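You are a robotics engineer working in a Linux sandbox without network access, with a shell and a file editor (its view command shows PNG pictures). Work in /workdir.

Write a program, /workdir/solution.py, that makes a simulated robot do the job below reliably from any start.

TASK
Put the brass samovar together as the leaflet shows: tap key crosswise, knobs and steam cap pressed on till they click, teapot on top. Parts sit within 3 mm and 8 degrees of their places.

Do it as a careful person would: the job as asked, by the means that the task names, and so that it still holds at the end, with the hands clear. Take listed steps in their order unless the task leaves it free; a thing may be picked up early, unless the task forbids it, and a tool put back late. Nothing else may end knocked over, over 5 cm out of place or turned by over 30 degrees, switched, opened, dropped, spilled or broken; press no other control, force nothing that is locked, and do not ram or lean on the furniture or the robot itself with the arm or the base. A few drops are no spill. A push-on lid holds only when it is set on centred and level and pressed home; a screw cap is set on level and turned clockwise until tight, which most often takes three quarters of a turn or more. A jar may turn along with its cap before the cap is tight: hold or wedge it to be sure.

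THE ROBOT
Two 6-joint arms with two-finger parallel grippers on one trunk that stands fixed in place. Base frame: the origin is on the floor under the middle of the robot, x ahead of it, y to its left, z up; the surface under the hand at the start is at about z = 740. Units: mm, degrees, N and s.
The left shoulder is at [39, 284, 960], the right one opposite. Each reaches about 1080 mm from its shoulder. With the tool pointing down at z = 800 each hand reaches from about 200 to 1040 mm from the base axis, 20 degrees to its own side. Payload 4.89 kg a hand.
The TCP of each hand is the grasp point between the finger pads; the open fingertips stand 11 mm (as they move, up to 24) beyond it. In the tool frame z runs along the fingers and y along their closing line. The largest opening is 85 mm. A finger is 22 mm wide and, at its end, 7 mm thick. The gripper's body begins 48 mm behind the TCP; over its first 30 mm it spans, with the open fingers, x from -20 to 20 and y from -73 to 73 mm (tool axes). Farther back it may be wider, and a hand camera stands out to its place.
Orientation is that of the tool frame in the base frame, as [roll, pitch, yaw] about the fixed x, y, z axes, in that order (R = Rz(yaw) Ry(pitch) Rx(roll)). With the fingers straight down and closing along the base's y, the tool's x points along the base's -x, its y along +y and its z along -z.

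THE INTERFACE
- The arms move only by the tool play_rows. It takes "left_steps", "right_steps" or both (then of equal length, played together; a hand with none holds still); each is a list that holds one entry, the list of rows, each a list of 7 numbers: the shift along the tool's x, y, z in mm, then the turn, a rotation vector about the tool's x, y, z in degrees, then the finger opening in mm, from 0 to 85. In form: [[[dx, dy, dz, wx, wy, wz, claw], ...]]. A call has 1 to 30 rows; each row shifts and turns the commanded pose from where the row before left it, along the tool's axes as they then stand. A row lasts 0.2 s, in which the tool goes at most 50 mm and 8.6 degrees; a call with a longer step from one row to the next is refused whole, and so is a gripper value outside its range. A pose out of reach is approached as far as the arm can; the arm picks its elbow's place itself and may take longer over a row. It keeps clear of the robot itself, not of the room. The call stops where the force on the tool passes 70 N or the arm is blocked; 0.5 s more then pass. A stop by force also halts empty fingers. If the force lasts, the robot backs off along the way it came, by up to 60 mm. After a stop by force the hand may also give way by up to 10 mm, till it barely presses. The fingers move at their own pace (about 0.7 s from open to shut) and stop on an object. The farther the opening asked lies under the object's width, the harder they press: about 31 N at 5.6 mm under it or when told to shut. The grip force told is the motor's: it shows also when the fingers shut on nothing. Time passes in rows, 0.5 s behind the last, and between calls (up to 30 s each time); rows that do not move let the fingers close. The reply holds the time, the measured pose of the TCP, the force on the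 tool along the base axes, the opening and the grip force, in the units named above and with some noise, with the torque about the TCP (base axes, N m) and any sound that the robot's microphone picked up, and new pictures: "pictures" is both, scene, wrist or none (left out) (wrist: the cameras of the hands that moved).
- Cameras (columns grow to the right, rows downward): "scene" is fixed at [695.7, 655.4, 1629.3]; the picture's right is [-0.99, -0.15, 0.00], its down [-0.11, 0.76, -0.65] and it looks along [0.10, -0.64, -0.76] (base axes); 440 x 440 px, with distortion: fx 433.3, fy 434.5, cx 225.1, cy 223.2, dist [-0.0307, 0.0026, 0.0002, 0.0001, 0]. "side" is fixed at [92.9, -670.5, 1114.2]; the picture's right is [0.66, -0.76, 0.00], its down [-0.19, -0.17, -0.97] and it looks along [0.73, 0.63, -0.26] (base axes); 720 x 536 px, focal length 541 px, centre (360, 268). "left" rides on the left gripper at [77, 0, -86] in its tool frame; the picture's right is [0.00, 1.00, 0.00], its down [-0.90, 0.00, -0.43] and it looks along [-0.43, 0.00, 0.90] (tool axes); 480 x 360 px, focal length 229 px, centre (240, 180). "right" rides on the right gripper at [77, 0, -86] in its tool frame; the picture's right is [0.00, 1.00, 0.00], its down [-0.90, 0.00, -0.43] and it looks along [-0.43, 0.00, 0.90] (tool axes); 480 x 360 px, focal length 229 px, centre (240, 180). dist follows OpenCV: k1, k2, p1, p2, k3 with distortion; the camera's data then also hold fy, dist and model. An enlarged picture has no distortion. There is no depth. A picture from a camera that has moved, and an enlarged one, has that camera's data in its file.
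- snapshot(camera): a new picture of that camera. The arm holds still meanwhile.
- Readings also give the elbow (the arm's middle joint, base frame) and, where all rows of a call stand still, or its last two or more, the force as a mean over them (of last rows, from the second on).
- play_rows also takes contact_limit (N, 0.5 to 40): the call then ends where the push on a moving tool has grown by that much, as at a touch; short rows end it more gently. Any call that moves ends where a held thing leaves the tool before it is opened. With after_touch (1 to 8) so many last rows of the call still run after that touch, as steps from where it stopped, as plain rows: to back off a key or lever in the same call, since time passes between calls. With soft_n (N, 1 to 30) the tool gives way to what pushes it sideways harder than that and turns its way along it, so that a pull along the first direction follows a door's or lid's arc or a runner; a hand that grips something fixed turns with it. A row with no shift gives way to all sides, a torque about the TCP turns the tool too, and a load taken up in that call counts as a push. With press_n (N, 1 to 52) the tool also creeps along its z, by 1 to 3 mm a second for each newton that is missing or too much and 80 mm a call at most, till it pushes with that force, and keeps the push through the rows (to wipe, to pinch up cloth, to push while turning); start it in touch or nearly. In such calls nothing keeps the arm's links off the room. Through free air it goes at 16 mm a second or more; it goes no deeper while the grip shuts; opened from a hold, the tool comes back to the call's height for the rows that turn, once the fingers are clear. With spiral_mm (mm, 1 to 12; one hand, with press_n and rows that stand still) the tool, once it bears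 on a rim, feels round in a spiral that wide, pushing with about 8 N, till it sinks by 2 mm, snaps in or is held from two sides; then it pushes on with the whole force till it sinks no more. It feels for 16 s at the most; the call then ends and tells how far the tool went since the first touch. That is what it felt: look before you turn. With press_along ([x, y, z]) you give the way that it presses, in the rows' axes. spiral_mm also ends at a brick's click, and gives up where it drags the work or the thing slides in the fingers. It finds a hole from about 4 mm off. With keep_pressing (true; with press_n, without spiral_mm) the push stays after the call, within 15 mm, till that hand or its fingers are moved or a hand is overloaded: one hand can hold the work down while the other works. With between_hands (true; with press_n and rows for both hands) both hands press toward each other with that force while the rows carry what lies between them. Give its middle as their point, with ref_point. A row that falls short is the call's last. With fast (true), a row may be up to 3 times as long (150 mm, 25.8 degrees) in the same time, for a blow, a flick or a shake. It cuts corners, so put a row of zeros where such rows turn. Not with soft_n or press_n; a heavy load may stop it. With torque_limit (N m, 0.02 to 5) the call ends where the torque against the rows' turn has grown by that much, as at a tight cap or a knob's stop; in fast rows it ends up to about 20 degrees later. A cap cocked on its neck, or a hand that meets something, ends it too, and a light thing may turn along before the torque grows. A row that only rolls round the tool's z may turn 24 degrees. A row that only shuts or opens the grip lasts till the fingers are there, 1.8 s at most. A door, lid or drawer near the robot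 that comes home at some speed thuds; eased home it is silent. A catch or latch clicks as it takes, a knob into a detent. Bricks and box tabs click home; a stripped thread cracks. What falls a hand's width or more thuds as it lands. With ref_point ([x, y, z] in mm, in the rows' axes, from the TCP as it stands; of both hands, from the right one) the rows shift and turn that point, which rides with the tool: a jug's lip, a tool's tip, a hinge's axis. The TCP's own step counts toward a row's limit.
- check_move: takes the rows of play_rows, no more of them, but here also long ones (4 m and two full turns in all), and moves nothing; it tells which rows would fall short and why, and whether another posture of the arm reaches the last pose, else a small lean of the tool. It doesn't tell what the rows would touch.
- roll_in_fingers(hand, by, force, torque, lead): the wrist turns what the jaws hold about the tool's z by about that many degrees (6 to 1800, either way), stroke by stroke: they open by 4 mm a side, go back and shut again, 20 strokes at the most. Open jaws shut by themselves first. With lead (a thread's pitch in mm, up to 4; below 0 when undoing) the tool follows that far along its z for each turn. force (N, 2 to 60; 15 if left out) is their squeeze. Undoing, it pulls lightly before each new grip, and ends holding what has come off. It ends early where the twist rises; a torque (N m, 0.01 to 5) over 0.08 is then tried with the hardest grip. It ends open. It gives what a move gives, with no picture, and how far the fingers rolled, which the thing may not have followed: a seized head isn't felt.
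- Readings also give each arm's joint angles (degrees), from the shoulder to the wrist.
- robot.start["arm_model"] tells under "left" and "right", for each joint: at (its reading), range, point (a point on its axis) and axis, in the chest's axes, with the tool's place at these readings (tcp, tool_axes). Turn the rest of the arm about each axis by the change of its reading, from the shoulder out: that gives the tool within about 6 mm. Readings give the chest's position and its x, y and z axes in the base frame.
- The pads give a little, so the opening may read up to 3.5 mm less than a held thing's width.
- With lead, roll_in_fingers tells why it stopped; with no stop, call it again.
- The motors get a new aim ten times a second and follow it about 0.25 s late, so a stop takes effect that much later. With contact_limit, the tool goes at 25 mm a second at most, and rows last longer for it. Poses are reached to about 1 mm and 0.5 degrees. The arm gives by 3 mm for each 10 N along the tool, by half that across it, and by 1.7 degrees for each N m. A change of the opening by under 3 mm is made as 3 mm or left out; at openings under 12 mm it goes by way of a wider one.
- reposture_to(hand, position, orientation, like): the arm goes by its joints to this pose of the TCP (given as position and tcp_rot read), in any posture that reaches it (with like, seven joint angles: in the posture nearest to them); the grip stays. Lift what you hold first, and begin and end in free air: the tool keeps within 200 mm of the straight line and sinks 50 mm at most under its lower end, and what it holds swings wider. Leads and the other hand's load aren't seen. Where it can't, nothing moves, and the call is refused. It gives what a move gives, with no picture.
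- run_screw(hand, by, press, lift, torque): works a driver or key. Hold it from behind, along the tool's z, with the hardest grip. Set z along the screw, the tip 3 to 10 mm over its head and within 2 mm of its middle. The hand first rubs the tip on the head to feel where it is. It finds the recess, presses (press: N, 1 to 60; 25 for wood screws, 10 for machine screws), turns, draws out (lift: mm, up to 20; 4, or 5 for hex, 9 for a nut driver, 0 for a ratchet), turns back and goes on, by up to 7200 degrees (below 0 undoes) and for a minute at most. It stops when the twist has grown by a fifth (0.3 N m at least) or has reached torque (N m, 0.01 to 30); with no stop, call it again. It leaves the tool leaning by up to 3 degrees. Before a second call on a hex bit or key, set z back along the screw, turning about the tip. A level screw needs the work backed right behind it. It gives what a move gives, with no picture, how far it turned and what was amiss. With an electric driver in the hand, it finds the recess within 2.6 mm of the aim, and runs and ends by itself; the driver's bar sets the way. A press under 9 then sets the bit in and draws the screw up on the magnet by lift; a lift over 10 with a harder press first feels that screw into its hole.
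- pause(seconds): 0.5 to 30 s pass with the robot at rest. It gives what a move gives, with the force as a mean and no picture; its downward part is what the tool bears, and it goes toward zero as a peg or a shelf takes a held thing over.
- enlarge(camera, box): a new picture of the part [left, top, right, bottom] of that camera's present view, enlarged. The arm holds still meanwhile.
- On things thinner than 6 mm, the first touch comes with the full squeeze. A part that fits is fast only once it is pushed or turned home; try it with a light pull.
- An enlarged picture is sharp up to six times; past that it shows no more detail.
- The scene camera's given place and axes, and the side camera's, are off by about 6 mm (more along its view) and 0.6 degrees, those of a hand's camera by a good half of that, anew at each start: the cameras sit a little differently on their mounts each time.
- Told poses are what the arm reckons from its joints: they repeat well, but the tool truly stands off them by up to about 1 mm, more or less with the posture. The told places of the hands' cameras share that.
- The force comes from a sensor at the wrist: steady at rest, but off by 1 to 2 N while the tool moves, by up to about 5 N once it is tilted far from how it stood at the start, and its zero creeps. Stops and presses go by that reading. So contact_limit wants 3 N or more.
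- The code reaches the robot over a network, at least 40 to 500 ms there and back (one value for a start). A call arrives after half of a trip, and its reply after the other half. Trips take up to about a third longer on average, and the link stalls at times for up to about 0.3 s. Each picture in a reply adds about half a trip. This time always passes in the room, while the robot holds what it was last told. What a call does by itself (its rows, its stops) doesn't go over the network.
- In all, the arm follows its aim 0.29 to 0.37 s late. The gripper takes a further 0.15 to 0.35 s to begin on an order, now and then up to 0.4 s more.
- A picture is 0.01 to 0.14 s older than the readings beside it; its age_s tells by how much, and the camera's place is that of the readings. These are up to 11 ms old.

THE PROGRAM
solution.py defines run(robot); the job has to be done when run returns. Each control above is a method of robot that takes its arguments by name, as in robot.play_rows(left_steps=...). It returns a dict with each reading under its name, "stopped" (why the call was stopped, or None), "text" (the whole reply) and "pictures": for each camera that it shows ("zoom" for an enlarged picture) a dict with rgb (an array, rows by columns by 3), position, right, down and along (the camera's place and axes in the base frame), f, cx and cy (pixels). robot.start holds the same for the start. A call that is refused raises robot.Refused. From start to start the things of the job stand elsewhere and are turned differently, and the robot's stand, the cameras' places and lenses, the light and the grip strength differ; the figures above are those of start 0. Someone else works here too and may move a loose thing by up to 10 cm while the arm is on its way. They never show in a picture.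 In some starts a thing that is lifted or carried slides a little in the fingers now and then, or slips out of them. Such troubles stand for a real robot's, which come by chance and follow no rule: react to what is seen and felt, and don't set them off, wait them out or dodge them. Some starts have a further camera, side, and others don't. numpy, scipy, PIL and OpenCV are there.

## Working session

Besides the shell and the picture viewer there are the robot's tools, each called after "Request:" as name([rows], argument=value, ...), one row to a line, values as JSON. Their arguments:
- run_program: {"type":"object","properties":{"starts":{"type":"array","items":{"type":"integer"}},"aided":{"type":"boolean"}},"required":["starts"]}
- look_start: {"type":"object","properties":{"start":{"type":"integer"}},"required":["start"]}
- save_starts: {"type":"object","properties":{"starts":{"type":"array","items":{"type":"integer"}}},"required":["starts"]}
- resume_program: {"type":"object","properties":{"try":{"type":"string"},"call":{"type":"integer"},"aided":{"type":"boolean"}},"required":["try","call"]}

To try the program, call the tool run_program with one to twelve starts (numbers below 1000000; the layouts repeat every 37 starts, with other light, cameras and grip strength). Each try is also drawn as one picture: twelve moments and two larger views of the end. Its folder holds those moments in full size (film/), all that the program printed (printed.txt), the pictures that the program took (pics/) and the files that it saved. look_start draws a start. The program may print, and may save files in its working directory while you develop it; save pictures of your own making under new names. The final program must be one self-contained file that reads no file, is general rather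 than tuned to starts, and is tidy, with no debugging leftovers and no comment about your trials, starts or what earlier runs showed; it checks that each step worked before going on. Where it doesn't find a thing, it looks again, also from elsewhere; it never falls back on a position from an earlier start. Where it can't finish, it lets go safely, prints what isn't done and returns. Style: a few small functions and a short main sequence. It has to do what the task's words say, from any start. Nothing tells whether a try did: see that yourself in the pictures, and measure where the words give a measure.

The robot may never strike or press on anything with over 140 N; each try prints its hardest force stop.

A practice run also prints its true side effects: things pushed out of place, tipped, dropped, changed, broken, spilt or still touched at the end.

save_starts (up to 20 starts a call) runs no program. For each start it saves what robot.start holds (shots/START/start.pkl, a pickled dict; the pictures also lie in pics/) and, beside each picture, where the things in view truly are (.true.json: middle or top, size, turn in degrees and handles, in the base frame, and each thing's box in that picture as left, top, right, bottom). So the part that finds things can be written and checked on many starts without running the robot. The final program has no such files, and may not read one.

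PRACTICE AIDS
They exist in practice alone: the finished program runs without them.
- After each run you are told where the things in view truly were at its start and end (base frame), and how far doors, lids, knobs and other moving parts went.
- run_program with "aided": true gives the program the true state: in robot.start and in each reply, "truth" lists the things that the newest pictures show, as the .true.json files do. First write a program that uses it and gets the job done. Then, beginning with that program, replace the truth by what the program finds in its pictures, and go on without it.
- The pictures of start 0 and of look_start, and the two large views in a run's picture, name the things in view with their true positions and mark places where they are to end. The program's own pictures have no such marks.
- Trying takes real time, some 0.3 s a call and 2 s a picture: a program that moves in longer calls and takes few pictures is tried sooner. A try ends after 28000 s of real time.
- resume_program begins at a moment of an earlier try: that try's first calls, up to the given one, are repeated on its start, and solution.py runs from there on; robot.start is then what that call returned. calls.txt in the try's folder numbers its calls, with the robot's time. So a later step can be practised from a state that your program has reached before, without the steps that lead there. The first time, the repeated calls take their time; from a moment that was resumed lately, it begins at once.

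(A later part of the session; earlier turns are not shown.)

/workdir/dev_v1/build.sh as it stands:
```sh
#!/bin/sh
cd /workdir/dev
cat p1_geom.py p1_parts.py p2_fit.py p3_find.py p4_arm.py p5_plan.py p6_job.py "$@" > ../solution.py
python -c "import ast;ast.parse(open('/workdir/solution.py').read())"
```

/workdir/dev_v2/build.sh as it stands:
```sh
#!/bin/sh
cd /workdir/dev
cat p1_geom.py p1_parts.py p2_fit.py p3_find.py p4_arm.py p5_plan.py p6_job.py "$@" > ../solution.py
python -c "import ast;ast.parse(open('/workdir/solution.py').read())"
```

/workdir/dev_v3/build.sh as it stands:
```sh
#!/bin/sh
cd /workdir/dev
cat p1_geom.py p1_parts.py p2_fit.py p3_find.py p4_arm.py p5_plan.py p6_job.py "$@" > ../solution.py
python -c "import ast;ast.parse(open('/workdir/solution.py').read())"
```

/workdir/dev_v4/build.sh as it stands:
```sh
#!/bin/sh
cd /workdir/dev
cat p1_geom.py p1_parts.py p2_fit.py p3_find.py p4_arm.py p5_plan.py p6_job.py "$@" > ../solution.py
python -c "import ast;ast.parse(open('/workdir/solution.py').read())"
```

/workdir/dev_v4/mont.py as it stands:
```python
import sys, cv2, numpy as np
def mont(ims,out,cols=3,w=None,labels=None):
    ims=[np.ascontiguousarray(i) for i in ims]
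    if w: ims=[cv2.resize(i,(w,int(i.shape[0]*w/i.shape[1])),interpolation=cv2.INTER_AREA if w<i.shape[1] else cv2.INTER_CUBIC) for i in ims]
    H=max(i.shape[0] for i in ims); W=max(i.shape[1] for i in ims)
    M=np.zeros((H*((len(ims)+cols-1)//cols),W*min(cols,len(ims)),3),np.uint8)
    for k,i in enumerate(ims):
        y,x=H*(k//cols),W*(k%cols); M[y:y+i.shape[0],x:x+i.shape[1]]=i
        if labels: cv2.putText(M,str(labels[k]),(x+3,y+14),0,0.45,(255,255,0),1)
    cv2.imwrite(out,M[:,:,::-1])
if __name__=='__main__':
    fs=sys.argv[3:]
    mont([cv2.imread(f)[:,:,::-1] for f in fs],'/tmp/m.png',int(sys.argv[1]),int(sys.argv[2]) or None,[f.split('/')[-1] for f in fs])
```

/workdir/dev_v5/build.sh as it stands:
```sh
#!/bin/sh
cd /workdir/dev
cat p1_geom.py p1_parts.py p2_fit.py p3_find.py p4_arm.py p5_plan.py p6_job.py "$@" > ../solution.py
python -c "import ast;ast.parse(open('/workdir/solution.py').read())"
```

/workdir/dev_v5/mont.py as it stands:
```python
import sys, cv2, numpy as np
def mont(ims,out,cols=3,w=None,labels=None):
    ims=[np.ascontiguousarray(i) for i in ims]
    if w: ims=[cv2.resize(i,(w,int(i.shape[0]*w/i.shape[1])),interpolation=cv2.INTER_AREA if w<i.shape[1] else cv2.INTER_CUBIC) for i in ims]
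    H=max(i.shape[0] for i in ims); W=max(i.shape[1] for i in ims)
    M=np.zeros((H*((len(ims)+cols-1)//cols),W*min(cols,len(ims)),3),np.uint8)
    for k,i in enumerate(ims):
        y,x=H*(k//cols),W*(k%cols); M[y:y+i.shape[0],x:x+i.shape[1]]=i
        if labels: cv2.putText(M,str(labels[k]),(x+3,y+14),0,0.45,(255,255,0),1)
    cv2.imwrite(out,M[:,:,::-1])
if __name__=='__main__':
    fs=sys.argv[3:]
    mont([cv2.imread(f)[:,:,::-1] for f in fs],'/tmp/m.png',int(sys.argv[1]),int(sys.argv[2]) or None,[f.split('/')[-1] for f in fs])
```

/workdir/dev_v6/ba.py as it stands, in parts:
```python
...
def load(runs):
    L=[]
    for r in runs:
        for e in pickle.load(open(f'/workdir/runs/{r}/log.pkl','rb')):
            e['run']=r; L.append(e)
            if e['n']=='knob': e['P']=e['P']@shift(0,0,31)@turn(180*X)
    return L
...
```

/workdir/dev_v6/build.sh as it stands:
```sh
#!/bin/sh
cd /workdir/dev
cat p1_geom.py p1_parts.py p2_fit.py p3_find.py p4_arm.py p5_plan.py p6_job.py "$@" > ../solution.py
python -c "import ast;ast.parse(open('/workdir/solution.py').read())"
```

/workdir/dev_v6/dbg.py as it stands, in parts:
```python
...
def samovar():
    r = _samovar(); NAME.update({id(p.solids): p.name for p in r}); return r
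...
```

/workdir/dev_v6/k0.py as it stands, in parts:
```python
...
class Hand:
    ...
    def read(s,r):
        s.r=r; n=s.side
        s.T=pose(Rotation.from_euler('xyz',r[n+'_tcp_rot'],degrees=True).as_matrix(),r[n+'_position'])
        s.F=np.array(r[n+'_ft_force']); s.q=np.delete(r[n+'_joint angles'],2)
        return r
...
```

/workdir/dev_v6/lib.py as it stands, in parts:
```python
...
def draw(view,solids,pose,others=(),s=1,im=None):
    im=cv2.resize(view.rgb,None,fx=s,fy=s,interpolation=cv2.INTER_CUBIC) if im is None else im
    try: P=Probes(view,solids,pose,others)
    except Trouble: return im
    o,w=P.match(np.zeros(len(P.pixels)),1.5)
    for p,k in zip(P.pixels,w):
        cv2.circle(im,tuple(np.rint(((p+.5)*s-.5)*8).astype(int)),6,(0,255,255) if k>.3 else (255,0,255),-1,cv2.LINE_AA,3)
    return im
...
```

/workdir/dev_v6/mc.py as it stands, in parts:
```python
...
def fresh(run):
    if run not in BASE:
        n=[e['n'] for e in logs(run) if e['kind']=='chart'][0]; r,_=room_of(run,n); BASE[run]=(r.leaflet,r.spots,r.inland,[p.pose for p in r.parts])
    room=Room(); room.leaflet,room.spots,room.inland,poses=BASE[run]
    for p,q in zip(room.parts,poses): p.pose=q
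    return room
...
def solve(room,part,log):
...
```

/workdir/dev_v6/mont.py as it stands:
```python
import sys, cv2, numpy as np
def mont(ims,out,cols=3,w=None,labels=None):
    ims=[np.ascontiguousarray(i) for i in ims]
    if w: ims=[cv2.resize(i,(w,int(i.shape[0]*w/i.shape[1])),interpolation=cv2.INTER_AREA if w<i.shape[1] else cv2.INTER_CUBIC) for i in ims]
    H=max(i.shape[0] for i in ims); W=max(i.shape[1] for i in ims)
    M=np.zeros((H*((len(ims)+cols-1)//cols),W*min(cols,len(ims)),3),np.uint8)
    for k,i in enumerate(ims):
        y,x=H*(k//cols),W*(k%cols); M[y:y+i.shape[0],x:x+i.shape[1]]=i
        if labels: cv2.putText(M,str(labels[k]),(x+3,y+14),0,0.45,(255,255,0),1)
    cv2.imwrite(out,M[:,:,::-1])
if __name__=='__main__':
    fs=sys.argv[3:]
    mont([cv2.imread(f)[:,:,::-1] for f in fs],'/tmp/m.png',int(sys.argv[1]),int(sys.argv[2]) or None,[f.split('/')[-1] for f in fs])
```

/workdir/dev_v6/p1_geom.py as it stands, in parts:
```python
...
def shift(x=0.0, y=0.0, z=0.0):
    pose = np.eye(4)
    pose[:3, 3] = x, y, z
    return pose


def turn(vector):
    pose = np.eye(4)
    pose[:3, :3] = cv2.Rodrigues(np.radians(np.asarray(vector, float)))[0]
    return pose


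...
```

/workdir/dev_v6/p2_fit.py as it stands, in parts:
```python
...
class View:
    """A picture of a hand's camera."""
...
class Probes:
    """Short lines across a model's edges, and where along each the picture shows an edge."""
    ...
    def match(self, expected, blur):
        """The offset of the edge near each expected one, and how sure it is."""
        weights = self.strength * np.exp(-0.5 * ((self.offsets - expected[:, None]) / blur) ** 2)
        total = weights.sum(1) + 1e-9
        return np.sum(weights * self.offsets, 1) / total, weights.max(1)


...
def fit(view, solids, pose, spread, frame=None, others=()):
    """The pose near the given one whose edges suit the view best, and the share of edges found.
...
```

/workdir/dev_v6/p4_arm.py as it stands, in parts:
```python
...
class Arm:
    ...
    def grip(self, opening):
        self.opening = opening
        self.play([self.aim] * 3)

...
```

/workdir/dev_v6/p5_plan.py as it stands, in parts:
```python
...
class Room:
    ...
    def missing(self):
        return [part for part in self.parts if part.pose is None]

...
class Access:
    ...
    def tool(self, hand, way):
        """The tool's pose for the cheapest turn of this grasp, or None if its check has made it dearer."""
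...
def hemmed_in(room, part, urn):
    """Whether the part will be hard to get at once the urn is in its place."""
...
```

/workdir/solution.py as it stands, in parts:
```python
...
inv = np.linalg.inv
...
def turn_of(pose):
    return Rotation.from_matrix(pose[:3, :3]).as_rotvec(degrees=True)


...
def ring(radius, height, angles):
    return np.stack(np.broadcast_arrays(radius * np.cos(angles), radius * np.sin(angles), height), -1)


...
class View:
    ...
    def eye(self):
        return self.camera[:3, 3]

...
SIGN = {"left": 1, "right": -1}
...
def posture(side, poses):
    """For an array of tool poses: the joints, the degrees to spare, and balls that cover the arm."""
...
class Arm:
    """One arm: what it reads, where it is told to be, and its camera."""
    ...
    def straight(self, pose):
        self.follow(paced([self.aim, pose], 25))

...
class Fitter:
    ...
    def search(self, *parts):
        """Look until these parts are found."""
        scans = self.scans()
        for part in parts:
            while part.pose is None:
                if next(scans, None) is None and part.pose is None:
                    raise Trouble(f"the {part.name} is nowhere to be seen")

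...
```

Request:
resume_program(try="040_start24", call=166)

```text
start 24: the program ran to its end; ended at 385 s after 0 calls; force stops 0; side effects: sv knob is still touched; picture: runs/044_start24/film.png
truly, at the start (base frame, mm): fire grate middle [646.0, 132.0, 755.0], turned -147.0 degrees; samovar urn middle [1034.0, 285.0, 824.0], turned -32.0 degrees; tap key middle [838.0, 220.0, 768.0], turned -162.0 degrees; samovar lid middle [782.0, -119.0, 753.0], turned -80.0 degrees; samovar crown middle [671.0, -368.0, 756.0], turned 121.0 degrees; small teapot middle [870.0, -325.0, 773.0], turned -42.0 degrees; small teapot lid middle [785.0, 447.0, 755.0], turned -31.0 degrees; lid knob middle [730.0, 257.0, 751.0], turned 51.0 degrees; lid knob middle [731.0, 127.0, 751.0], turned 2.0 degrees; steam cap middle [688.0, 33.0, 748.0], turned -51.0 degrees; key block middle [655.0, 330.0, 753.0], turned -90.0 degrees; samovar stand middle [820.0, 100.0, 767.0], turned -90.0 degrees
truly, at the end (base frame, mm): fire grate middle [821.0, 100.0, 785.0], turned -156.0 degrees; samovar urn middle [791.0, 98.0, 865.0], turned -90.0 degrees; tap key middle [729.0, 99.0, 848.0], turned -90.0 degrees; samovar lid middle [821.0, 99.0, 918.0], turned -85.0 degrees; samovar crown middle [671.0, -368.0, 756.0], turned 121.0 degrees; small teapot middle [870.0, -325.0, 773.0], turned -42.0 degrees; small teapot lid middle [785.0, 447.0, 755.0], turned -31.0 degrees; lid knob middle [816.0, 147.0, 931.0], turned 145.0 degrees; lid knob middle [825.0, 51.0, 932.0], turned -155.0 degrees; steam cap middle [688.0, 33.0, 748.0], turned -51.0 degrees; samovar stand middle [820.0, 100.0, 767.0], turned -90.0 degrees; leaflet middle [1102.0, -124.0, 873.0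], turned -101.0 degrees; key block middle [655.0, 330.0, 753.0], turned -90.0 degrees
t: 385.4
left_position: [807.4, 39.1, 944.1]
left_tcp_rot: [176.7, -80.4, 38.8]
left_ft_force: [0.1, 3.7, 6.7]
left_mean force: [-0.59, 4.01, 7.37]
left_torque: [-0.05, 0.03, -0.45]
left_finger_gap: 21.4
left_grasp_force: 31.2
left_joint angles: [33.0, 66.7, 0.0, 60.0, 192.0, 156.5, -156.5]
left joints allow a turn about the tool's z of: [20.0, -330.0]
```

```bash
cd /workdir/dev && cat > probe_self.py <<'E'

import pickle, re
def fk(side, q):
    q = np.radians(q); pan, lift, elbow = -q[0], q[1], q[2]; pitch = lift + elbow - q[3]
    ahead, aside = ring(1, 0, np.array(pan)), ring(1, 0, np.array(pan + np.pi / 2))
    w = 425 * (ahead * np.sin(lift) + Z * np.cos(lift)) + 392 * (ahead * np.sin(lift + elbow) + Z * np.cos(lift + elbow))
    u, n = ahead * np.cos(pitch) - Z * np.sin(pitch), -ahead * np.sin(pitch) - Z * np.cos(pitch)
    w = w + 100 * u - 134 * aside + (60, 420, 960)
    z, e = n * np.sin(q[4]) - aside * np.cos(q[4]), n * np.cos(q[4]) + aside * np.sin(q[4])
    for s in 1, -1:
        y = e * np.cos(q[5]) + s * u * np.sin(q[5]); x = np.cross(y, z)
        if abs(aside @ x + np.sin(q[4]) * np.sin(q[5])) < 1e-6: break
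    T = np.eye(4); T[:3] = np.transpose([x, y, z, w + 242 * z])
    m = np.diag([1.0, SIGN[side], 1, 1]); return m @ T @ m
def run(robot):
    out = []
    for side in SIGN:
        arm = Arm(robot, side); arm.straight(arm.home)
        q0 = posture(side, arm.pose)[0]
        for end in 176, 4:
          for q4 in range(-30, 261, 30 if side == 'left' else 60):
            for q6 in range(-170, 171, 20):
                mid = np.array([0, 15, 70, q4, 90, q6]); first = 138 if end > 90 else 42
                qs = [q0 + (mid - q0) * s for s in np.linspace(0, 1, 9)[1:]]
                qs += [np.array([0, 15, 70, q4, a, q6]) for a in [(90 + first) / 2, *np.linspace(first, end, 20)]]
                way = np.array([arm.aim, *(fk(side, q) for q in qs)]); steps = inv(way[:-1]) @ way[1:]
                rows = [[*s[:3, 3].tolist(), *turn_of(s).tolist(), 85.0] for s in steps]
                try: text = robot.check_move(**{side + '_steps': [rows]})['text']
                except robot.Refused as e: text = 'REFUSED ' + str(e)
                out.append((side, end, q4, q6, [q[4] for q in qs], text))
    pickle.dump(out, open('probe.pkl', 'wb'))
    print(out[0][-1][:600])
E
./build.sh probe_self.py && cd /workdir && python - <<'E'
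import solution as s, numpy as np
for q in [(10,30,70,163,159,-136),(0,15,70,20,40,100)]:
    for side in s.SIGN: print(s.posture(side, s.fk(side,q))[0])
print(s.fk('left',(32.5,52.4,65.6,163,159.4,-136.5))[:3,3])
E
```

```text
[  10.   30.   70.  163.  159. -136.]
[  10.   30.   70.  163.  159. -136.]
[ -0.  15.  70.  20.  40. 100.]
[ -0.  15.  70.  20.  40. 100.]
[ 796.02952177   60.80502875 1045.78243322]
```

Request:
run_program(starts=[0])

```text
start 0: the program ran to its end; ended at 112 s after 542 calls; force stops 0; side effects: none; picture: runs/045_start0/film.png
truly, at the start (base frame, mm): fire grate middle [833.0, 65.0, 755.0], turned 27.0 degrees; samovar urn middle [908.0, 328.0, 824.0], turned 173.0 degrees; tap key middle [961.0, 39.0, 768.0], turned 58.0 degrees; samovar lid middle [943.0, -240.0, 753.0], turned 20.0 degrees; samovar crown middle [789.0, -356.0, 756.0], turned 8.0 degrees; small teapot middle [949.0, -401.0, 773.0], turned -150.0 degrees; small teapot lid middle [735.0, 313.0, 755.0], turned 77.0 degrees; lid knob middle [812.0, -151.0, 751.0], turned -128.0 degrees; lid knob middle [746.0, -268.0, 751.0], turned -176.0 degrees; steam cap middle [668.0, -45.0, 748.0], turned 137.0 degrees; key block middle [705.0, 180.0, 753.0], turned -90.0 degrees; samovar stand middle [870.0, -50.0, 767.0], turned -90.0 degrees
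truly, at the end (base frame, mm): fire grate middle [833.0, 65.0, 755.0], turned 27.0 degrees; samovar urn middle [908.0, 328.0, 824.0], turned 173.0 degrees; tap key middle [961.0, 39.0, 768.0], turned 58.0 degrees; samovar lid middle [943.0, -240.0, 753.0], turned 20.0 degrees; samovar crown middle [789.0, -356.0, 756.0], turned 8.0 degrees; small teapot middle [949.0, -401.0, 773.0], turned -150.0 degrees; small teapot lid middle [735.0, 313.0, 755.0], turned 77.0 degrees; lid knob middle [812.0, -151.0, 751.0], turned -128.0 degrees; lid knob middle [746.0, -268.0, 751.0], turned -176.0 degrees; steam cap middle [668.0, -45.0, 748.0], turned 137.0 degrees
left hand would fall short: row 9, 10, 11, 12, 13, 14, 15, 16, 17, 18, 19, 20, 21, 22, 23, 24, 25, 26, 27, 28, 29 (row 9: the arm would meet the robot's body; short by 87.0 mm and 21.0 degrees; another posture of the arm reaches the last pose)
```

```bash
cd /workdir && cp final_v6.py solution.py && cat > dev/showprobe.py <<'E'
import pickle, re, sys, collections
out = pickle.load(open(sys.argv[1],'rb'))
tab = collections.defaultdict(dict); why = collections.Counter()
for side,end,q4,q6,qs,text in out:
    m = re.search(r'\(row (\d+): ([^;)]*)', text)
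    if m: k=int(m.group(1)); v = ('%3.0f' % qs[k-1] if k>8 else ' r%d' % k) + ('' if 'body' in m.group(2) else '*'); why[m.group(2)]+=1
    else: v='  .' if 'REFUSED' not in text else 'REF'
    tab[side,end,q4][q6]=v
last=None
for k,row in tab.items():
    if k[:2]!=last: print(k[:2]); print('     '+' '.join('%4d'%q for q in row)); last=k[:2]
    print('%4d '%k[2]+' '.join('%4s'%v for v in row.values()))
print(why)
E
python dev/showprobe.py runs/045_start0/probe.pkl
```

```text
('left', 176)
     -170 -150 -130 -110  -90  -70  -50  -30  -10   10   30   50   70   90  110  130  150  170
 -30  114  114  114  114  114  114  114  114  114  114  114  114  114  114  114  114  114  114
   0 172*  138  114  114  138  138  138  166 172* 172*  138  114  114  138  138  138  166 172*
  30 172*  160  150  150  150  160 172* 172* 172* 172*  160  150  150  150  160 172* 172* 172*
  60 172*  154  152  152  158  166 172* 172* 172* 172*  154  152  152  158  166 172* 172* 172*
  90 174*  152  150  150  154  164 174* 174* 174* 174*  152  150  150  154  164 174* 174* 174*
 120 172*  150  148  148  152  162 172* 172* 172* 172*  150  148  148  152  162 172* 172* 172*
 150 172*  154  148  148  152  160 172* 172* 172* 172*  152  148  148  152  160 172* 172* 172*
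 180 172*  170  148  148  154  162 172* 172* 172* 172*  168  148  148  154  162 172* 172* 172*
 210  164  158  152  152  156  164 172* 172* 172*  164  158  152  152  156  164 172* 172* 172*
 240  150  150  150  152  158  166  170  168  156  150  150  150  152  158  166  170  168  156
('left', 4)
     -170 -150 -130 -110  -90  -70  -50  -30  -10   10   30   50   70   90  110  130  150  170
 -30    .    .    .    .    .    .    .    .    .    .    .    .    .    .    .    .    .    .
   0    .    .    .    .    .    .    .    .    .    .    .    .    .    .    .    .    .    .
  30    .    .    .    .    .    .    .    .    .    .    .    .    .    .    .    .    .    .
  60    .    .    .    .    .    .    .    .    .    .    .    .    .    .    .    .    .    .
  90    .    .    .    .    .    .    .    .    .    .    .    .    .    .    .    .    .    .
 120    .    .    .    .    .    .    .    .    .    .    .    .    .    .    .    .    .    .
 150    .    .    .    .    .    .    .    .    .    .    .    .    .    .    .    .    .    .
 180    .    .    .    .    .    .    .    .    .    .    .    .    .    .    .    .    .    .
 210    .    .    .    .    .    .    .    .    .    .    .    .    .    .    .    .    .    .
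 240    .    .    .    .    .    .    .    .    .    .    .    .    .    .    .    .    .    .
('right', 176)
     -170 -150 -130 -110  -90  -70  -50  -30  -10   10   30   50   70   90  110  130  150  170
 -30  114  114  114  114  114  114  114  114  114  114  114  114  114  114  114  114  114  114
  30 172*  160  150  150  150  160 172* 172* 172* 172*  160  150  150  150  160 172* 172* 172*
  90 174*  152  150  150  154  164 174* 174* 174* 174*  152  150  150  154  164 174* 174* 174*
 150 172*  154  148  148  152  160 172* 172* 172* 172*  154  148  148  152  160 172* 172* 172*
 210  164  158  152  152  156  164 172* 172* 172*  164  158  152  152  156  164 172* 172* 172*
('right', 4)
     -170 -150 -130 -110  -90  -70  -50  -30  -10   10   30   50   70   90  110  130  150  170
 -30    .    .    .    .    .    .    .    .    .    .    .    .    .    .    .    .    .    .
  30    .    .    .    .    .    .    .    .    .    .    .    .    .    .    .    .    .    .
  90    .    .    .    .    .    .    .    .    .    .    .    .    .    .    .    .    .    .
 150    .    .    .    .    .    .    .    .    .    .    .    .    .    .    .    .    .    .
 210    .    .    .    .    .    .    .    .    .    .    .    .    .    .    .    .    .    .
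Counter({"the arm would meet the robot's body": 182, 'joint 5 at its end (1 is at the shoulder': 88})
```

```bash
cd /workdir/dev; cat mc.py; cat lib.py | head -60; cat ed.py; nproc
```

```text
"""Monte Carlo: drop a part somewhere along its way and see whether the planner recovers."""
from state import *
import lib
RUNS=['026_start%d'%s for s in (37,38,39,40,4,45,46,47,48,49,50,51)]+['022_start%d'%s for s in (5,6,7,15)]
BASE={}
def fresh(run):
    if run not in BASE:
        n=[e['n'] for e in logs(run) if e['kind']=='chart'][0]; r,_=room_of(run,n); BASE[run]=(r.leaflet,r.spots,r.inland,[p.pose for p in r.parts])
    room=Room(); room.leaflet,room.spots,room.inland,poses=BASE[run]
    for p,q in zip(room.parts,poses): p.pose=q
    return room
def case(name,seed):
    rng=np.random.default_rng(seed); room=fresh(RUNS[seed%len(RUNS)]); k=[p.name for p in room.parts].index(name); part=room.parts[k]
    if room.missing(): return None
    for p in room.parts[2:k]: p.pose=p.place; p.mounted=True
    a,b=part.middle(part.pose),part.place[:3,3]; part.pose=None; tree=cKDTree(room.cloud(fine=True))
    atts=[(0,0)]*(not part.lies)+list(part.lies)*3+[f for f in part.falls if f[0] not in (55,60,99)]; att=atts[rng.integers(len(atts))]
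    for _ in range(200):
        xy=(a+rng.uniform(.1,.9)*(b-a))[:2]+rng.normal(size=2)*45
        pose=shift(*xy)@turn(rng.uniform(0,360)*Z)@part.resting(*att,360)[0]
        c=apply(pose,part.skin)
        if room.danger(np.array([[*xy,0]]))[0]<.75 and tree.query(c)[0].min()>2 and norm(xy-room.parts[0].pose[:2,3])>60: break
    else: return None
    part.pose=pose; return room,part,att
def solve(room,part,log):
    for leg in range(8):
        toppled=part.name=='urn' and part.pose[2,2]<.9; seat=None if toppled else part.place
        try: side,g,w,goal=lib.plan(room,part,seat)
        except NoWay:
            moved=False
            for o in room.neighbours(part):
                try: r=lib.plan(room,o,None)
                except NoWay: continue
                log.append('aside:%s%.0f'%(o.name,norm((r[3]-o.pose)[:2,3]))); o.pose=r[3]; moved=True; break
            if moved: continue
            try: side,w,a,b=plan_pull(room,part)
            except Trouble: log.append('NOPULL'); return False
            u=(b-a)[:3,3]; part.pose=shift(*u[:2])@part.pose; log.append('pull%.0f@%.0f(az%.0f/%.0f)'%(norm(u),np.degrees(np.arctan2(u[1],u[0])),np.degrees(np.arctan2(a[1,2],a[0,2])),angle_between(a[:3,2],-Z)))
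            continue
        log.append('%s%.0f>%s'%(side[0],w,'seat' if goal is seat else '%.0f'%angle_between(goal[:3,2],Z))); part.pose=goal
        if goal is seat: return True
    return False
if __name__=='__main__':
    lo,hi=int(sys.argv[1]),int(sys.argv[2])
    for name in sys.argv[3:]:
        n=ok=0; T=0; L=0
        for seed in range(lo,hi):
            c=case(name,seed)
            if c is None: continue
            room,part,att=c; log=[]; t=time.time(); m=part.middle(part.pose); z=part.pose[:3,2]; r=solve(room,part,log); n+=1; ok+=r; T=max(T,time.time()-t); L+=len(log)
            if not r or len(log)>3: print('  ',name,seed,'OK' if r else 'FAIL',att,'at',m[:2].round(),'rel',(m-room.parts[0].pose[:3,3])[:2].round(),'az %.0f'%np.degrees(np.arctan2(z[1],z[0])),' '.join(log),'%.0fs'%(time.time()-t),flush=True)
        print(name,ok,'of',n,'legs %.1f'%(L/n),'max %.0fs'%T,flush=True)
import sys,pickle,time,json,glob; sys.path.insert(0,'/workdir/dev')
from mont import mont
for f in ('p1_geom.py','p1_parts.py','p2_fit.py','p3_find.py','p4_arm.py','p5_plan.py'): exec(compile(open('/workdir/dev/'+f).read(),f,'exec'))
np.set_printoptions(precision=2,suppress=True,linewidth=170)
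NAMES={'fire grate':'grate','samovar urn':'urn','tap key':'tap key','samovar lid':'lid','samovar crown':'crown','small teapot':'teapot','small teapot lid':'teapot lid','lid knob':'knob','steam cap':'steam cap','key block':'key block','samovar stand':'stand'}
def truth_pose(t,part):
    n=NAMES[t['name']]; c=t['centre']
    if t['tilt']<45:
        yaw=-90 if n=='stand' else t['yaw']+180*(n=='teapot')
        return shift(c[0],c[1],t['foot_top_z'][0])@turn(yaw*Z)@shift(0,29*(n=='urn'))
    return shift(*c[:2])@turn((t['yaw']+180+180*(n=='knob'))*Z)@part.resting(*part.lies[0],360)[0]
def things(s):
    T={}
    for f in glob.glob(f'/workdir/shots/{s}/pics/*.true.json'):
        for t in json.load(open(f))['things']:
            if t['name'] in NAMES: T[t['name']+str(t['centre'])]=t
    return list(T.values())
def draw(view,solids,pose,others=(),s=1,im=None):
    im=cv2.resize(view.rgb,None,fx=s,fy=s,interpolation=cv2.INTER_CUBIC) if im is None else im
    try: P=Probes(view,solids,pose,others)
    except Trouble: return im
    o,w=P.match(np.zeros(len(P.pixels)),1.5)
    for p,k in zip(P.pixels,w):
        cv2.circle(im,tuple(np.rint(((p+.5)*s-.5)*8).astype(int)),6,(0,255,255) if k>.3 else (255,0,255),-1,cv2.LINE_AA,3)
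    return im
def unpack(d):
    v=View(dict(rgb=d['rgb'],f=d['f'],cx=d['c'][0]+.5,cy=d['c'][1]+.5),d['tool'],inv(d['tool'])@d['camera'],d['gap'] or 85); return v
def logs(*runs):
    out=[]
    for r in runs:
        for e in pickle.load(open(glob.glob(f'/workdir/runs/{r}*/log.pkl')[0],'rb')):
            e['run']=r
            if e['kind']=='blob' and e['got']: e['name'],e['got']=e['got']
            out.append(e)
    return out
def rectify(v,pose,xr,zr,s,step=10):
    xs=np.arange(xr[0],xr[1],1/s); zs=np.arange(zr[1],zr[0],-1/s)
    g=np.stack(np.broadcast_arrays(xs[None],0,zs[:,None]),-1)
    im=sample(v.rgb,v.project(apply(pose,g))).copy()
    for x in range(-100,101,step):
        for z in range(0,200,step): cv2.circle(im,(int((x-xr[0])*s),int((zr[1]-z)*s)),1,(255,255,255) if x and z%50 else (255,0,0),-1)
    return im
def sub(f,a,b):
    s=open(f).read(); assert s.count(a)==1,(f,a,s.count(a)); open(f,'w').write(s.replace(a,b))
def cut(f,a,b,new):
    s=open(f).read(); i=s.index(a); j=s.index(b,i) if b else len(s); open(f,'w').write(s[:i]+new+s[j:])
2
```

```bash
cd /workdir/dev && python - <<'E'
s=open('probe_self.py').read()
i=s.index('def run(robot)')
open('probe_self2.py','w').write(s[:i]+'''def run(robot):
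    out = []; side = 'left'
    arm = Arm(robot, side); arm.straight(arm.home); q0 = posture(side, arm.pose)[0]
    for opening, q4s, first in (85, [-40,-30,-20,-10,0,10,20], 72), (85, [220,230,240,250,260], 100), (35, [20, 60, 120, 180, 240], 138), (0, [120], 138):
        arm.grip(opening)
        for q4 in q4s:
            for q6 in range(-170, 1, 20):
                mid = np.array([0, 15, 70, q4, min(first, 90), q6])
                qs = [q0 + (mid - q0) * s for s in np.linspace(0, 1, 9)[1:]]
                qs += [np.array([0, 15, 70, q4, a, q6]) for a in [(mid[4] + first) / 2, *np.linspace(first, 176, 20)]]
                way = np.array([arm.aim, *(fk(side, q) for q in qs)]); steps = inv(way[:-1]) @ way[1:]
                rows = [[*s[:3, 3].tolist(), *turn_of(s).tolist(), float(opening)] for s in steps]
                try: text = robot.check_move(**{side + '_steps': [rows]})['text']
                except robot.Refused as e: text = 'REFUSED ' + str(e)
                out.append((side, opening, q4, q6, [q[4] for q in qs], text))
    pickle.dump(out, open('probe.pkl', 'wb'))
''')
E
./build.sh probe_self2.py
```

```text
(no output)
```

Request:
resume_program(try="045_start0", call=1)

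```text
start 0: the program crashed; ended at 4 s after 0 calls; force stops 0; side effects: none; picture: runs/046_start0/film.png
truly, at the start (base frame, mm): fire grate middle [833.0, 65.0, 755.0], turned 27.0 degrees; samovar urn middle [908.0, 328.0, 824.0], turned 173.0 degrees; tap key middle [961.0, 39.0, 768.0], turned 58.0 degrees; samovar lid middle [943.0, -240.0, 753.0], turned 20.0 degrees; samovar crown middle [789.0, -356.0, 756.0], turned 8.0 degrees; small teapot middle [949.0, -401.0, 773.0], turned -150.0 degrees; small teapot lid middle [735.0, 313.0, 755.0], turned 77.0 degrees; lid knob middle [812.0, -151.0, 751.0], turned -128.0 degrees; lid knob middle [746.0, -268.0, 751.0], turned -176.0 degrees; steam cap middle [668.0, -45.0, 748.0], turned 137.0 degrees; key block middle [705.0, 180.0, 753.0], turned -90.0 degrees; samovar stand middle [870.0, -50.0, 767.0], turned -90.0 degrees
truly, at the end (base frame, mm): fire grate middle [833.0, 65.0, 755.0], turned 27.0 degrees; samovar urn middle [908.0, 328.0, 824.0], turned 173.0 degrees; tap key middle [961.0, 39.0, 768.0], turned 58.0 degrees; samovar lid middle [943.0, -240.0, 753.0], turned 20.0 degrees; samovar crown middle [789.0, -356.0, 756.0], turned 8.0 degrees; small teapot middle [949.0, -401.0, 773.0], turned -150.0 degrees; small teapot lid middle [735.0, 313.0, 755.0], turned 77.0 degrees; lid knob middle [812.0, -151.0, 751.0], turned -128.0 degrees; lid knob middle [746.0, -268.0, 751.0], turned -176.0 degrees; steam cap middle [668.0, -45.0, 748.0], turned 137.0 degrees; samovar stand middle [870.0, -50.0, 767.0], turned -90.0 degrees
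Traceback (most recent call last):
  File "solution.py", line 1514, in run
    arm = Arm(robot, side); arm.straight(arm.home); q0 = posture(side, arm.pose)[0]
  File "solution.py", line 696, in __init__
    told[:3] = np.transpose([robot.start["pictures"][side][key] for key in ("right", "down", "along", "position")])
                             ~~~~~~~~~~~~~~~~~~~~~~~^^^^^^
KeyError: 'left'
```

Request:
run_program(starts=[0])

```text
start 0: the program ran to its end; ended at 42 s after 167 calls; force stops 0; side effects: none; picture: runs/047_start0/film.png
truly, at the start (base frame, mm): fire grate middle [833.0, 65.0, 755.0], turned 27.0 degrees; samovar urn middle [908.0, 328.0, 824.0], turned 173.0 degrees; tap key middle [961.0, 39.0, 768.0], turned 58.0 degrees; samovar lid middle [943.0, -240.0, 753.0], turned 20.0 degrees; samovar crown middle [789.0, -356.0, 756.0], turned 8.0 degrees; small teapot middle [949.0, -401.0, 773.0], turned -150.0 degrees; small teapot lid middle [735.0, 313.0, 755.0], turned 77.0 degrees; lid knob middle [812.0, -151.0, 751.0], turned -128.0 degrees; lid knob middle [746.0, -268.0, 751.0], turned -176.0 degrees; steam cap middle [668.0, -45.0, 748.0], turned 137.0 degrees; key block middle [705.0, 180.0, 753.0], turned -90.0 degrees; samovar stand middle [870.0, -50.0, 767.0], turned -90.0 degrees
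truly, at the end (base frame, mm): fire grate middle [833.0, 65.0, 755.0], turned 27.0 degrees; samovar urn middle [908.0, 328.0, 824.0], turned 173.0 degrees; tap key middle [961.0, 39.0, 768.0], turned 58.0 degrees; samovar lid middle [943.0, -240.0, 753.0], turned 20.0 degrees; samovar crown middle [789.0, -356.0, 756.0], turned 8.0 degrees; small teapot middle [949.0, -401.0, 773.0], turned -150.0 degrees; small teapot lid middle [735.0, 313.0, 755.0], turned 77.0 degrees; lid knob middle [812.0, -151.0, 751.0], turned -128.0 degrees; lid knob middle [746.0, -268.0, 751.0], turned -176.0 degrees; steam cap middle [668.0, -45.0, 748.0], turned 137.0 degrees; samovar stand middle [870.0, -50.0, 767.0], turned -90.0 degrees
```

```bash
cd /workdir && cp final_v6.py solution.py && python dev/showprobe.py runs/047_start0/probe.pkl
```

```text
('left', 85)
     -170 -150 -130 -110  -90  -70  -50  -30  -10
 -40   99  105  116  116  116  110   99   99   99
 -30   99   99  105  110  110  105  105   99   99
 -20   99   99  105  110  110  116  110  105   99
 -10  110  105  105  105  110  116  116  121  127
   0 176*  132  110  110  116  127  132  165 176*
  10 176* 176*  132  132  138  149  160 176* 176*
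  20 176*  165  143  143  143  154  171 176* 176*
 220  160  156  156  156  156  168 172* 172*  172
 230  156  152  152  152  160  168 172* 172*  164
 240  152  152  152  152  160  168  172  168  156
 250  148  148  148  152  156  164  164  164  152
 260  144  144  144  148  156  160  160  160  148
('left', 35)
     -170 -150 -130 -110  -90  -70  -50  -30  -10
  20 172* 172*  156  146  146  154 172* 172* 172*
  60 172* 172*  160  160  164  170 172* 172* 172*
 120 172* 172*  156  156  158  166 172* 172* 172*
 180 172* 172*  160  158  160  168 172* 172* 172*
 240  156  156  156  158  162  168  170  168  162
('left', 0)
     -170 -150 -130 -110  -90  -70  -50  -30  -10
 120 172* 172* 172*  166  166 172* 172* 172* 172*
Counter({"the arm would meet the robot's body": 122, 'joint 5 at its end (1 is at the shoulder': 40})
```

```bash
cd /workdir/dev && cat > mc2.py <<'E'
"""Plan whole jobs on logged layouts, with other joint limits."""
from mc import *
import mc, collections
variant=sys.argv[1]
old=lib.posture
def posture(side,poses):
    q,spare,balls=old(side,poses)
    if variant=='flat': spare=np.minimum(spare,np.minimum(np.minimum(q[...,3]-25,230-q[...,3]),147-q[...,4]))
    if variant=='sin': spare=np.minimum(spare,np.minimum(np.minimum(q[...,3]-25,220-q[...,3]),147+16*np.sin(np.radians(q[...,5]-65))**2-q[...,4]))
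    return q,spare,balls
lib.posture=posture
runs=sorted(p.split('/')[-2] for p in glob.glob('/workdir/runs/03[49]_*/log.pkl'))
legs=collections.Counter(); Q=[]; fails=0; t0=time.time()
inner=lib.plan
def plan(room,part,seat):
    r=inner(room,part,seat); Q.extend(old(r[0],T@r[1])[0] for T in (part.pose,r[3])); return r
lib.plan=plan
for run in runs:
    room=fresh(run)
    if room.missing(): continue
    grate,urn,*later=room.parts[2:]
    for part in (grate,urn,*later):
        if part is urn:
            for p in later:
                if lib.hemmed_in(room,p,urn):
                    try: p.pose=lib.plan(room,p,None)[3]; legs['aside']+=1
                    except Trouble: pass
        log=[]; ok=solve(room,part,log); legs[part.name]+=len(log); part.pose=part.place; part.mounted=True
        if not ok or len(log)>2: print(run,part.name,ok,log,flush=True)
Q=np.array(Q); print(variant,len(runs),dict(legs),sum(legs.values()),'%.0fs'%(time.time()-t0))
print('q4',np.percentile(Q[:,3],[0,1,5,50,95,99,100]),'q5',np.percentile(Q[:,4],[0,1,5,50,90,95,99,100]))
E
export OMP_NUM_THREADS=1 OPENBLAS_NUM_THREADS=1; (timeout 560 python mc2.py old > /tmp/old.txt 2>&1 &  timeout 560 python mc2.py flat > /tmp/flat.txt 2>&1; wait); cat /tmp/old.txt /tmp/flat.txt
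```

```text
034_start188 steam cap True ['r17>90', 'r17>0', 'l17>seat']
034_start190 steam cap True ['r17>90', 'r17>0', 'r17>seat']
034_start191 steam cap True ['r17>90', 'r17>0', 'r17>seat']
034_start192 steam cap True ['l17>90', 'l17>0', 'l17>seat']
034_start193 steam cap True ['r17>90', 'r17>0', 'l17>seat']
034_start197 steam cap True ['r17>90', 'l17>0', 'r17>seat']
039_start227 steam cap True ['r17>90', 'r17>0', 'r17>seat']
039_start228 steam cap True ['r17>90', 'r17>0', 'r17>seat']
039_start229 steam cap True ['l17>90', 'l17>0', 'l17>seat']
039_start230 steam cap True ['r17>90', 'r17>0', 'l17>seat']
039_start234 steam cap True ['r17>90', 'l17>0', 'r17>seat']
old 20 {'grate': 20, 'aside': 22, 'urn': 20, 'tap key': 20, 'lid': 20, 'left knob': 20, 'right knob': 22, 'steam cap': 51, 'crown': 20, 'teapot': 20, 'teapot lid': 20} 255 551s
q4 [ 49.7   59.59  94.97 122.18 176.76 211.53 231.58] q5 [ 39.35  44.25  53.81  88.8  103.68 109.62 137.95 150.01]
034_start188 steam cap True ['r17>90', 'r17>0', 'l17>seat']
034_start190 steam cap True ['r17>90', 'r17>0', 'r17>seat']
034_start192 steam cap True ['l17>90', 'l17>0', 'l17>seat']
034_start193 steam cap True ['r17>90', 'r17>0', 'l17>seat']
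034_start195 steam cap True ['r17>90', 'r17>0', 'r17>seat']
034_start196 steam cap True ['r17>90', 'r17>0', 'r17>seat']
034_start197 steam cap True ['r17>90', 'r17>0', 'r17>seat']
039_start227 steam cap True ['r17>90', 'r17>0', 'r17>seat']
039_start229 steam cap True ['l17>90', 'l17>0', 'l17>seat']
039_start230 steam cap True ['r17>90', 'r17>0', 'l17>seat']
039_start232 steam cap True ['r17>90', 'r17>0', 'r17>seat']
039_start233 steam cap True ['r17>90', 'r17>0', 'r17>seat']
039_start234 steam cap True ['r17>90', 'r17>0', 'r17>seat']
flat 20 {'grate': 20, 'aside': 22, 'urn': 20, 'tap key': 20, 'lid': 20, 'left knob': 20, 'right knob': 22, 'steam cap': 53, 'crown': 20, 'teapot': 20, 'teapot lid': 20} 257 542s
q4 [ 45.78  64.86  89.83 121.63 176.75 202.64 211.57] q5 [ 30.22  40.89  50.03  88.12  98.56 105.92 115.29 129.67]
```

```bash
cd /workdir; cat > solution.py <<'E'
def run(robot):
    print("\n".join(l for l in robot.start["text"].split("\n") if not l.startswith(("chest","right_elbow","left_elbow","right_j"))))
E
sed -n 88,146p runs/040_start24/calls.txt | tr '\n' ';'
```

```text
88 188.7 s enlarge;89 190.5 s play_rows;90 196.3 s play_rows;91 198.1 s play_rows;92 200.1 s play_rows;93 200.2 s enlarge;94 204.7 s play_rows;95 204.8 s enlarge;96 207.2 s play_rows;97 213.4 s play_rows;98 215.9 s play_rows;99 217.5 s play_rows;100 224.3 s play_rows;101 224.4 s enlarge;102 224.7 s enlarge;103 226.5 s play_rows;104 233.3 s play_rows;105 235.2 s play_rows;106 237.0 s play_rows;107 239.0 s play_rows;108 239.1 s enlarge;109 246.1 s play_rows;110 246.2 s enlarge;111 248.4 s play_rows;112 254.6 s play_rows;113 256.4 s play_rows;114 257.9 s play_rows;115 265.9 s play_rows;116 266.9 s play_rows;117 267.0 s enlarge;118 267.2 s enlarge;119 269.0 s play_rows;120 273.3 s play_rows;121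 274.7 s play_rows;122 276.1 s play_rows;123 277.5 s play_rows;124 278.8 s play_rows;125 280.2 s play_rows;126 281.6 s play_rows;127 283.0 s play_rows;128 285.2 s play_rows;129 287.2 s play_rows;130 292.4 s play_rows;131 292.5 s enlarge;132 294.9 s play_rows;133 301.1 s play_rows;134 302.9 s play_rows;135 304.5 s play_rows;136 315.3 s play_rows;137 316.5 s play_rows;138 316.6 s enlarge;139 318.1 s play_rows;140 329.1 s play_rows;141 330.3 s play_rows;142 332.4 s play_rows;143 334.2 s play_rows;144 336.2 s play_rows;145 340.4 s play_rows;146 340.4 s snapshot;
```

Request:
resume_program(try="040_start24", call=108)

```text
start 24: the program ran to its end; ended at 239 s after 0 calls; force stops 0; side effects: none; picture: runs/048_start24/film.png
truly, at the start (base frame, mm): fire grate middle [646.0, 132.0, 755.0], turned -147.0 degrees; samovar urn middle [1034.0, 285.0, 824.0], turned -32.0 degrees; tap key middle [838.0, 220.0, 768.0], turned -162.0 degrees; samovar lid middle [782.0, -119.0, 753.0], turned -80.0 degrees; samovar crown middle [671.0, -368.0, 756.0], turned 121.0 degrees; small teapot middle [870.0, -325.0, 773.0], turned -42.0 degrees; small teapot lid middle [785.0, 447.0, 755.0], turned -31.0 degrees; lid knob middle [730.0, 257.0, 751.0], turned 51.0 degrees; lid knob middle [731.0, 127.0, 751.0], turned 2.0 degrees; steam cap middle [688.0, 33.0, 748.0], turned -51.0 degrees; key block middle [655.0, 330.0, 753.0], turned -90.0 degrees; samovar stand middle [820.0, 100.0, 767.0], turned -90.0 degrees
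truly, at the end (base frame, mm): fire grate middle [821.0, 100.0, 785.0], turned -156.0 degrees; samovar urn middle [791.0, 98.0, 865.0], turned -90.0 degrees; tap key middle [729.0, 99.0, 848.0], turned -90.0 degrees; samovar lid middle [820.0, 99.0, 918.0], turned -85.0 degrees; samovar crown middle [671.0, -368.0, 756.0], turned 121.0 degrees; small teapot middle [870.0, -325.0, 773.0], turned -42.0 degrees; small teapot lid middle [785.0, 447.0, 755.0], turned -31.0 degrees; lid knob middle [730.0, 257.0, 751.0], turned 51.0 degrees; lid knob middle [781.0, 338.0, 751.0], turned -90.0 degrees; steam cap middle [688.0, 33.0, 748.0], turned -51.0 degrees; samovar stand middle [820.0, 100.0, 767.0], turned -90.0 degrees; key block middle [655.0, 330.0, 753.0], turned -90.0 degrees; leaflet middle [1102.0, -124.0, 873.0], turned -101.0 degrees
2.15 times; it has an f, cx and cy of its own
```

Request:
resume_program(try="040_start24", call=129)

```text
start 24: the program ran to its end; ended at 288 s after 0 calls; force stops 0; side effects: none; picture: runs/049_start24/film.png
truly, at the start (base frame, mm): fire grate middle [646.0, 132.0, 755.0], turned -147.0 degrees; samovar urn middle [1034.0, 285.0, 824.0], turned -32.0 degrees; tap key middle [838.0, 220.0, 768.0], turned -162.0 degrees; samovar lid middle [782.0, -119.0, 753.0], turned -80.0 degrees; samovar crown middle [671.0, -368.0, 756.0], turned 121.0 degrees; small teapot middle [870.0, -325.0, 773.0], turned -42.0 degrees; small teapot lid middle [785.0, 447.0, 755.0], turned -31.0 degrees; lid knob middle [730.0, 257.0, 751.0], turned 51.0 degrees; lid knob middle [731.0, 127.0, 751.0], turned 2.0 degrees; steam cap middle [688.0, 33.0, 748.0], turned -51.0 degrees; key block middle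 [655.0, 330.0, 753.0], turned -90.0 degrees; samovar stand middle [820.0, 100.0, 767.0], turned -90.0 degrees
truly, at the end (base frame, mm): samovar urn middle [791.0, 98.0, 865.0], turned -90.0 degrees; tap key middle [729.0, 99.0, 848.0], turned -90.0 degrees; samovar lid middle [820.0, 98.0, 918.0], turned -85.0 degrees; samovar crown middle [671.0, -368.0, 756.0], turned 121.0 degrees; small teapot middle [870.0, -325.0, 773.0], turned -42.0 degrees; small teapot lid middle [785.0, 447.0, 755.0], turned -31.0 degrees; lid knob middle [816.0, 145.0, 931.0], turned 137.0 degrees; lid knob middle [781.0, 338.0, 751.0], turned -90.0 degrees; steam cap middle [688.0, 33.0, 748.0], turned -51.0 degrees; samovar stand middle [820.0, 100.0, 767.0], turned -90.0 degrees; key block middle [655.0, 330.0, 753.0], turned -90.0 degrees; leaflet middle [1102.0, -124.0, 873.0], turned -101.0 degrees
t: 287.6
left_position: [804.3, 157.7, 997.2]
left_tcp_rot: [-177.7, 50.1, 136.3]
left_ft_force: [-1.8, 0.0, 0.4]
left_mean force: [-1.74, 0.05, 0.75]
left_torque: [0.01, -0.1, 0.2]
left_finger_gap: 35.6
left_grasp_force: 0.1
left_joint angles: [-0.6, 31.6, 0.0, 94.9, 165.5, 55.7, -32.9]
right_position: [479.9, -449.7, 1120.2]
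right_tcp_rot: [-180.0, 0.1, -180.0]
right_ft_force: [0.5, -0.8, 0.2]
right_mean force: [0.48, -0.63, 0.34]
right_torque: [0.1, 0.05, 0.02]
right_finger_gap: 85.1
right_grasp_force: 0.1
left joints allow a turn about the tool's z of: [140.0, -200.0]
```

```bash
cd /workdir; cp final_v6.py solution.py
```

```text
(no output)
```

```bash
cd /workdir/dev; cat > t24.py <<'E'
from lib import *
def view_of(n,gap):
    j=json.load(open(f'/workdir/runs/040_start24/pics/{n}_zoom.json')); rgb=cv2.imread(f'/workdir/runs/040_start24/pics/{n}_zoom.png')[...,::-1].copy()
    cam=np.eye(4); cam[:3]=np.transpose([j[k] for k in ('right','down','along','position')])
    u,_,v=np.linalg.svd(cam[:3,:3]); cam[:3,:3]=u@v
    m=np.eye(4); m[:3]=np.transpose([[0,1,0],[-.9036,0,-.4284],[-.4284,0,.9036],[77,0,-86]])
    return View(dict(rgb=rgb,f=j['f'],cx=j['cx'],cy=j['cy']),cam@inv(m),m,gap)
P={p.name:p for p in samovar()}; lid,urn=P['lid'],P['urn']
yaw=lambda T: np.degrees(np.arctan2(T[1,0],T[0,0]))
ims=[]
for n,gap,part,pose in [(119,71,lid,shift(782,-119,740)@turn(-80*Z)),(126,56,lid,shift(820,99,905+56)@turn(-90*Z)),(127,56,urn,shift(820,99,781)@turn(-90*Z)),(134,71,lid,shift(820,99,905)@turn(-90*Z))]:
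    v=view_of(n,gap); others=[(lid.solids,carried)] if part is urn else []
    best=max((fit(v,part.solids,pose@turn(a*Z),np.array([4,4,4,.7,.7,1.5]),None,others) for a in (-6,-3,0,3,6)),key=itemgetter(1))
    if n==126: carried=best[0]
    sc=[]
    for a in range(-10,11):
        T=best[0]@turn(a*Z); L=Probes(v,part.solids[1:],T,[(part.solids[:1],T),*others]); sc.append(L.match(np.zeros(len(L.points)),1.5)[1].sum())
    print(n,best[0][:3,3],'yaw %.1f sup %.2f'%(yaw(best[0]),best[1]),'tool yaw %.1f'%yaw(v.tool@turn(90*Z)),np.round(sc).astype(int))
    cv2.imwrite(f'/tmp/t{n}.png',draw(v,part.solids,best[0],others,2)[...,::-1])
mont(2,800,[f'/tmp/t{n}.png' for n in (119,126,127,134)]) if 0 else None
E
python t24.py; python mont.py 2 800 /tmp/t119.png /tmp/t126.png /tmp/t127.png /tmp/t134.png
```

```text
119 [ 787.04 -121.17  733.88] yaw -80.2 sup 0.67 tool yaw 60.3 [12 16 17 18 16 18 18 20 28 39 50 36 26 26 23 15 20 23 21 19 11]
126 [824.23  95.66 953.9 ] yaw -89.9 sup 0.71 tool yaw 50.2 [13 13 12 11  9 11 14 15 16 25 39 28 21 17 16 20 18 20 22 20 17]
127 [824.09  94.77 775.54] yaw -90.6 sup 0.74 tool yaw 49.8 [ 12  14  16  20  26  36  40  47  56  71 110  74  64  56  49  39  33  28  29  24  21]
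134 [824.91  95.77 899.17] yaw -85.6 sup 0.56 tool yaw 50.0 [ 7 10 12 13 14 16 17 21 27 38 54 37 25 20 18 17 18 20 16 11 10]
```

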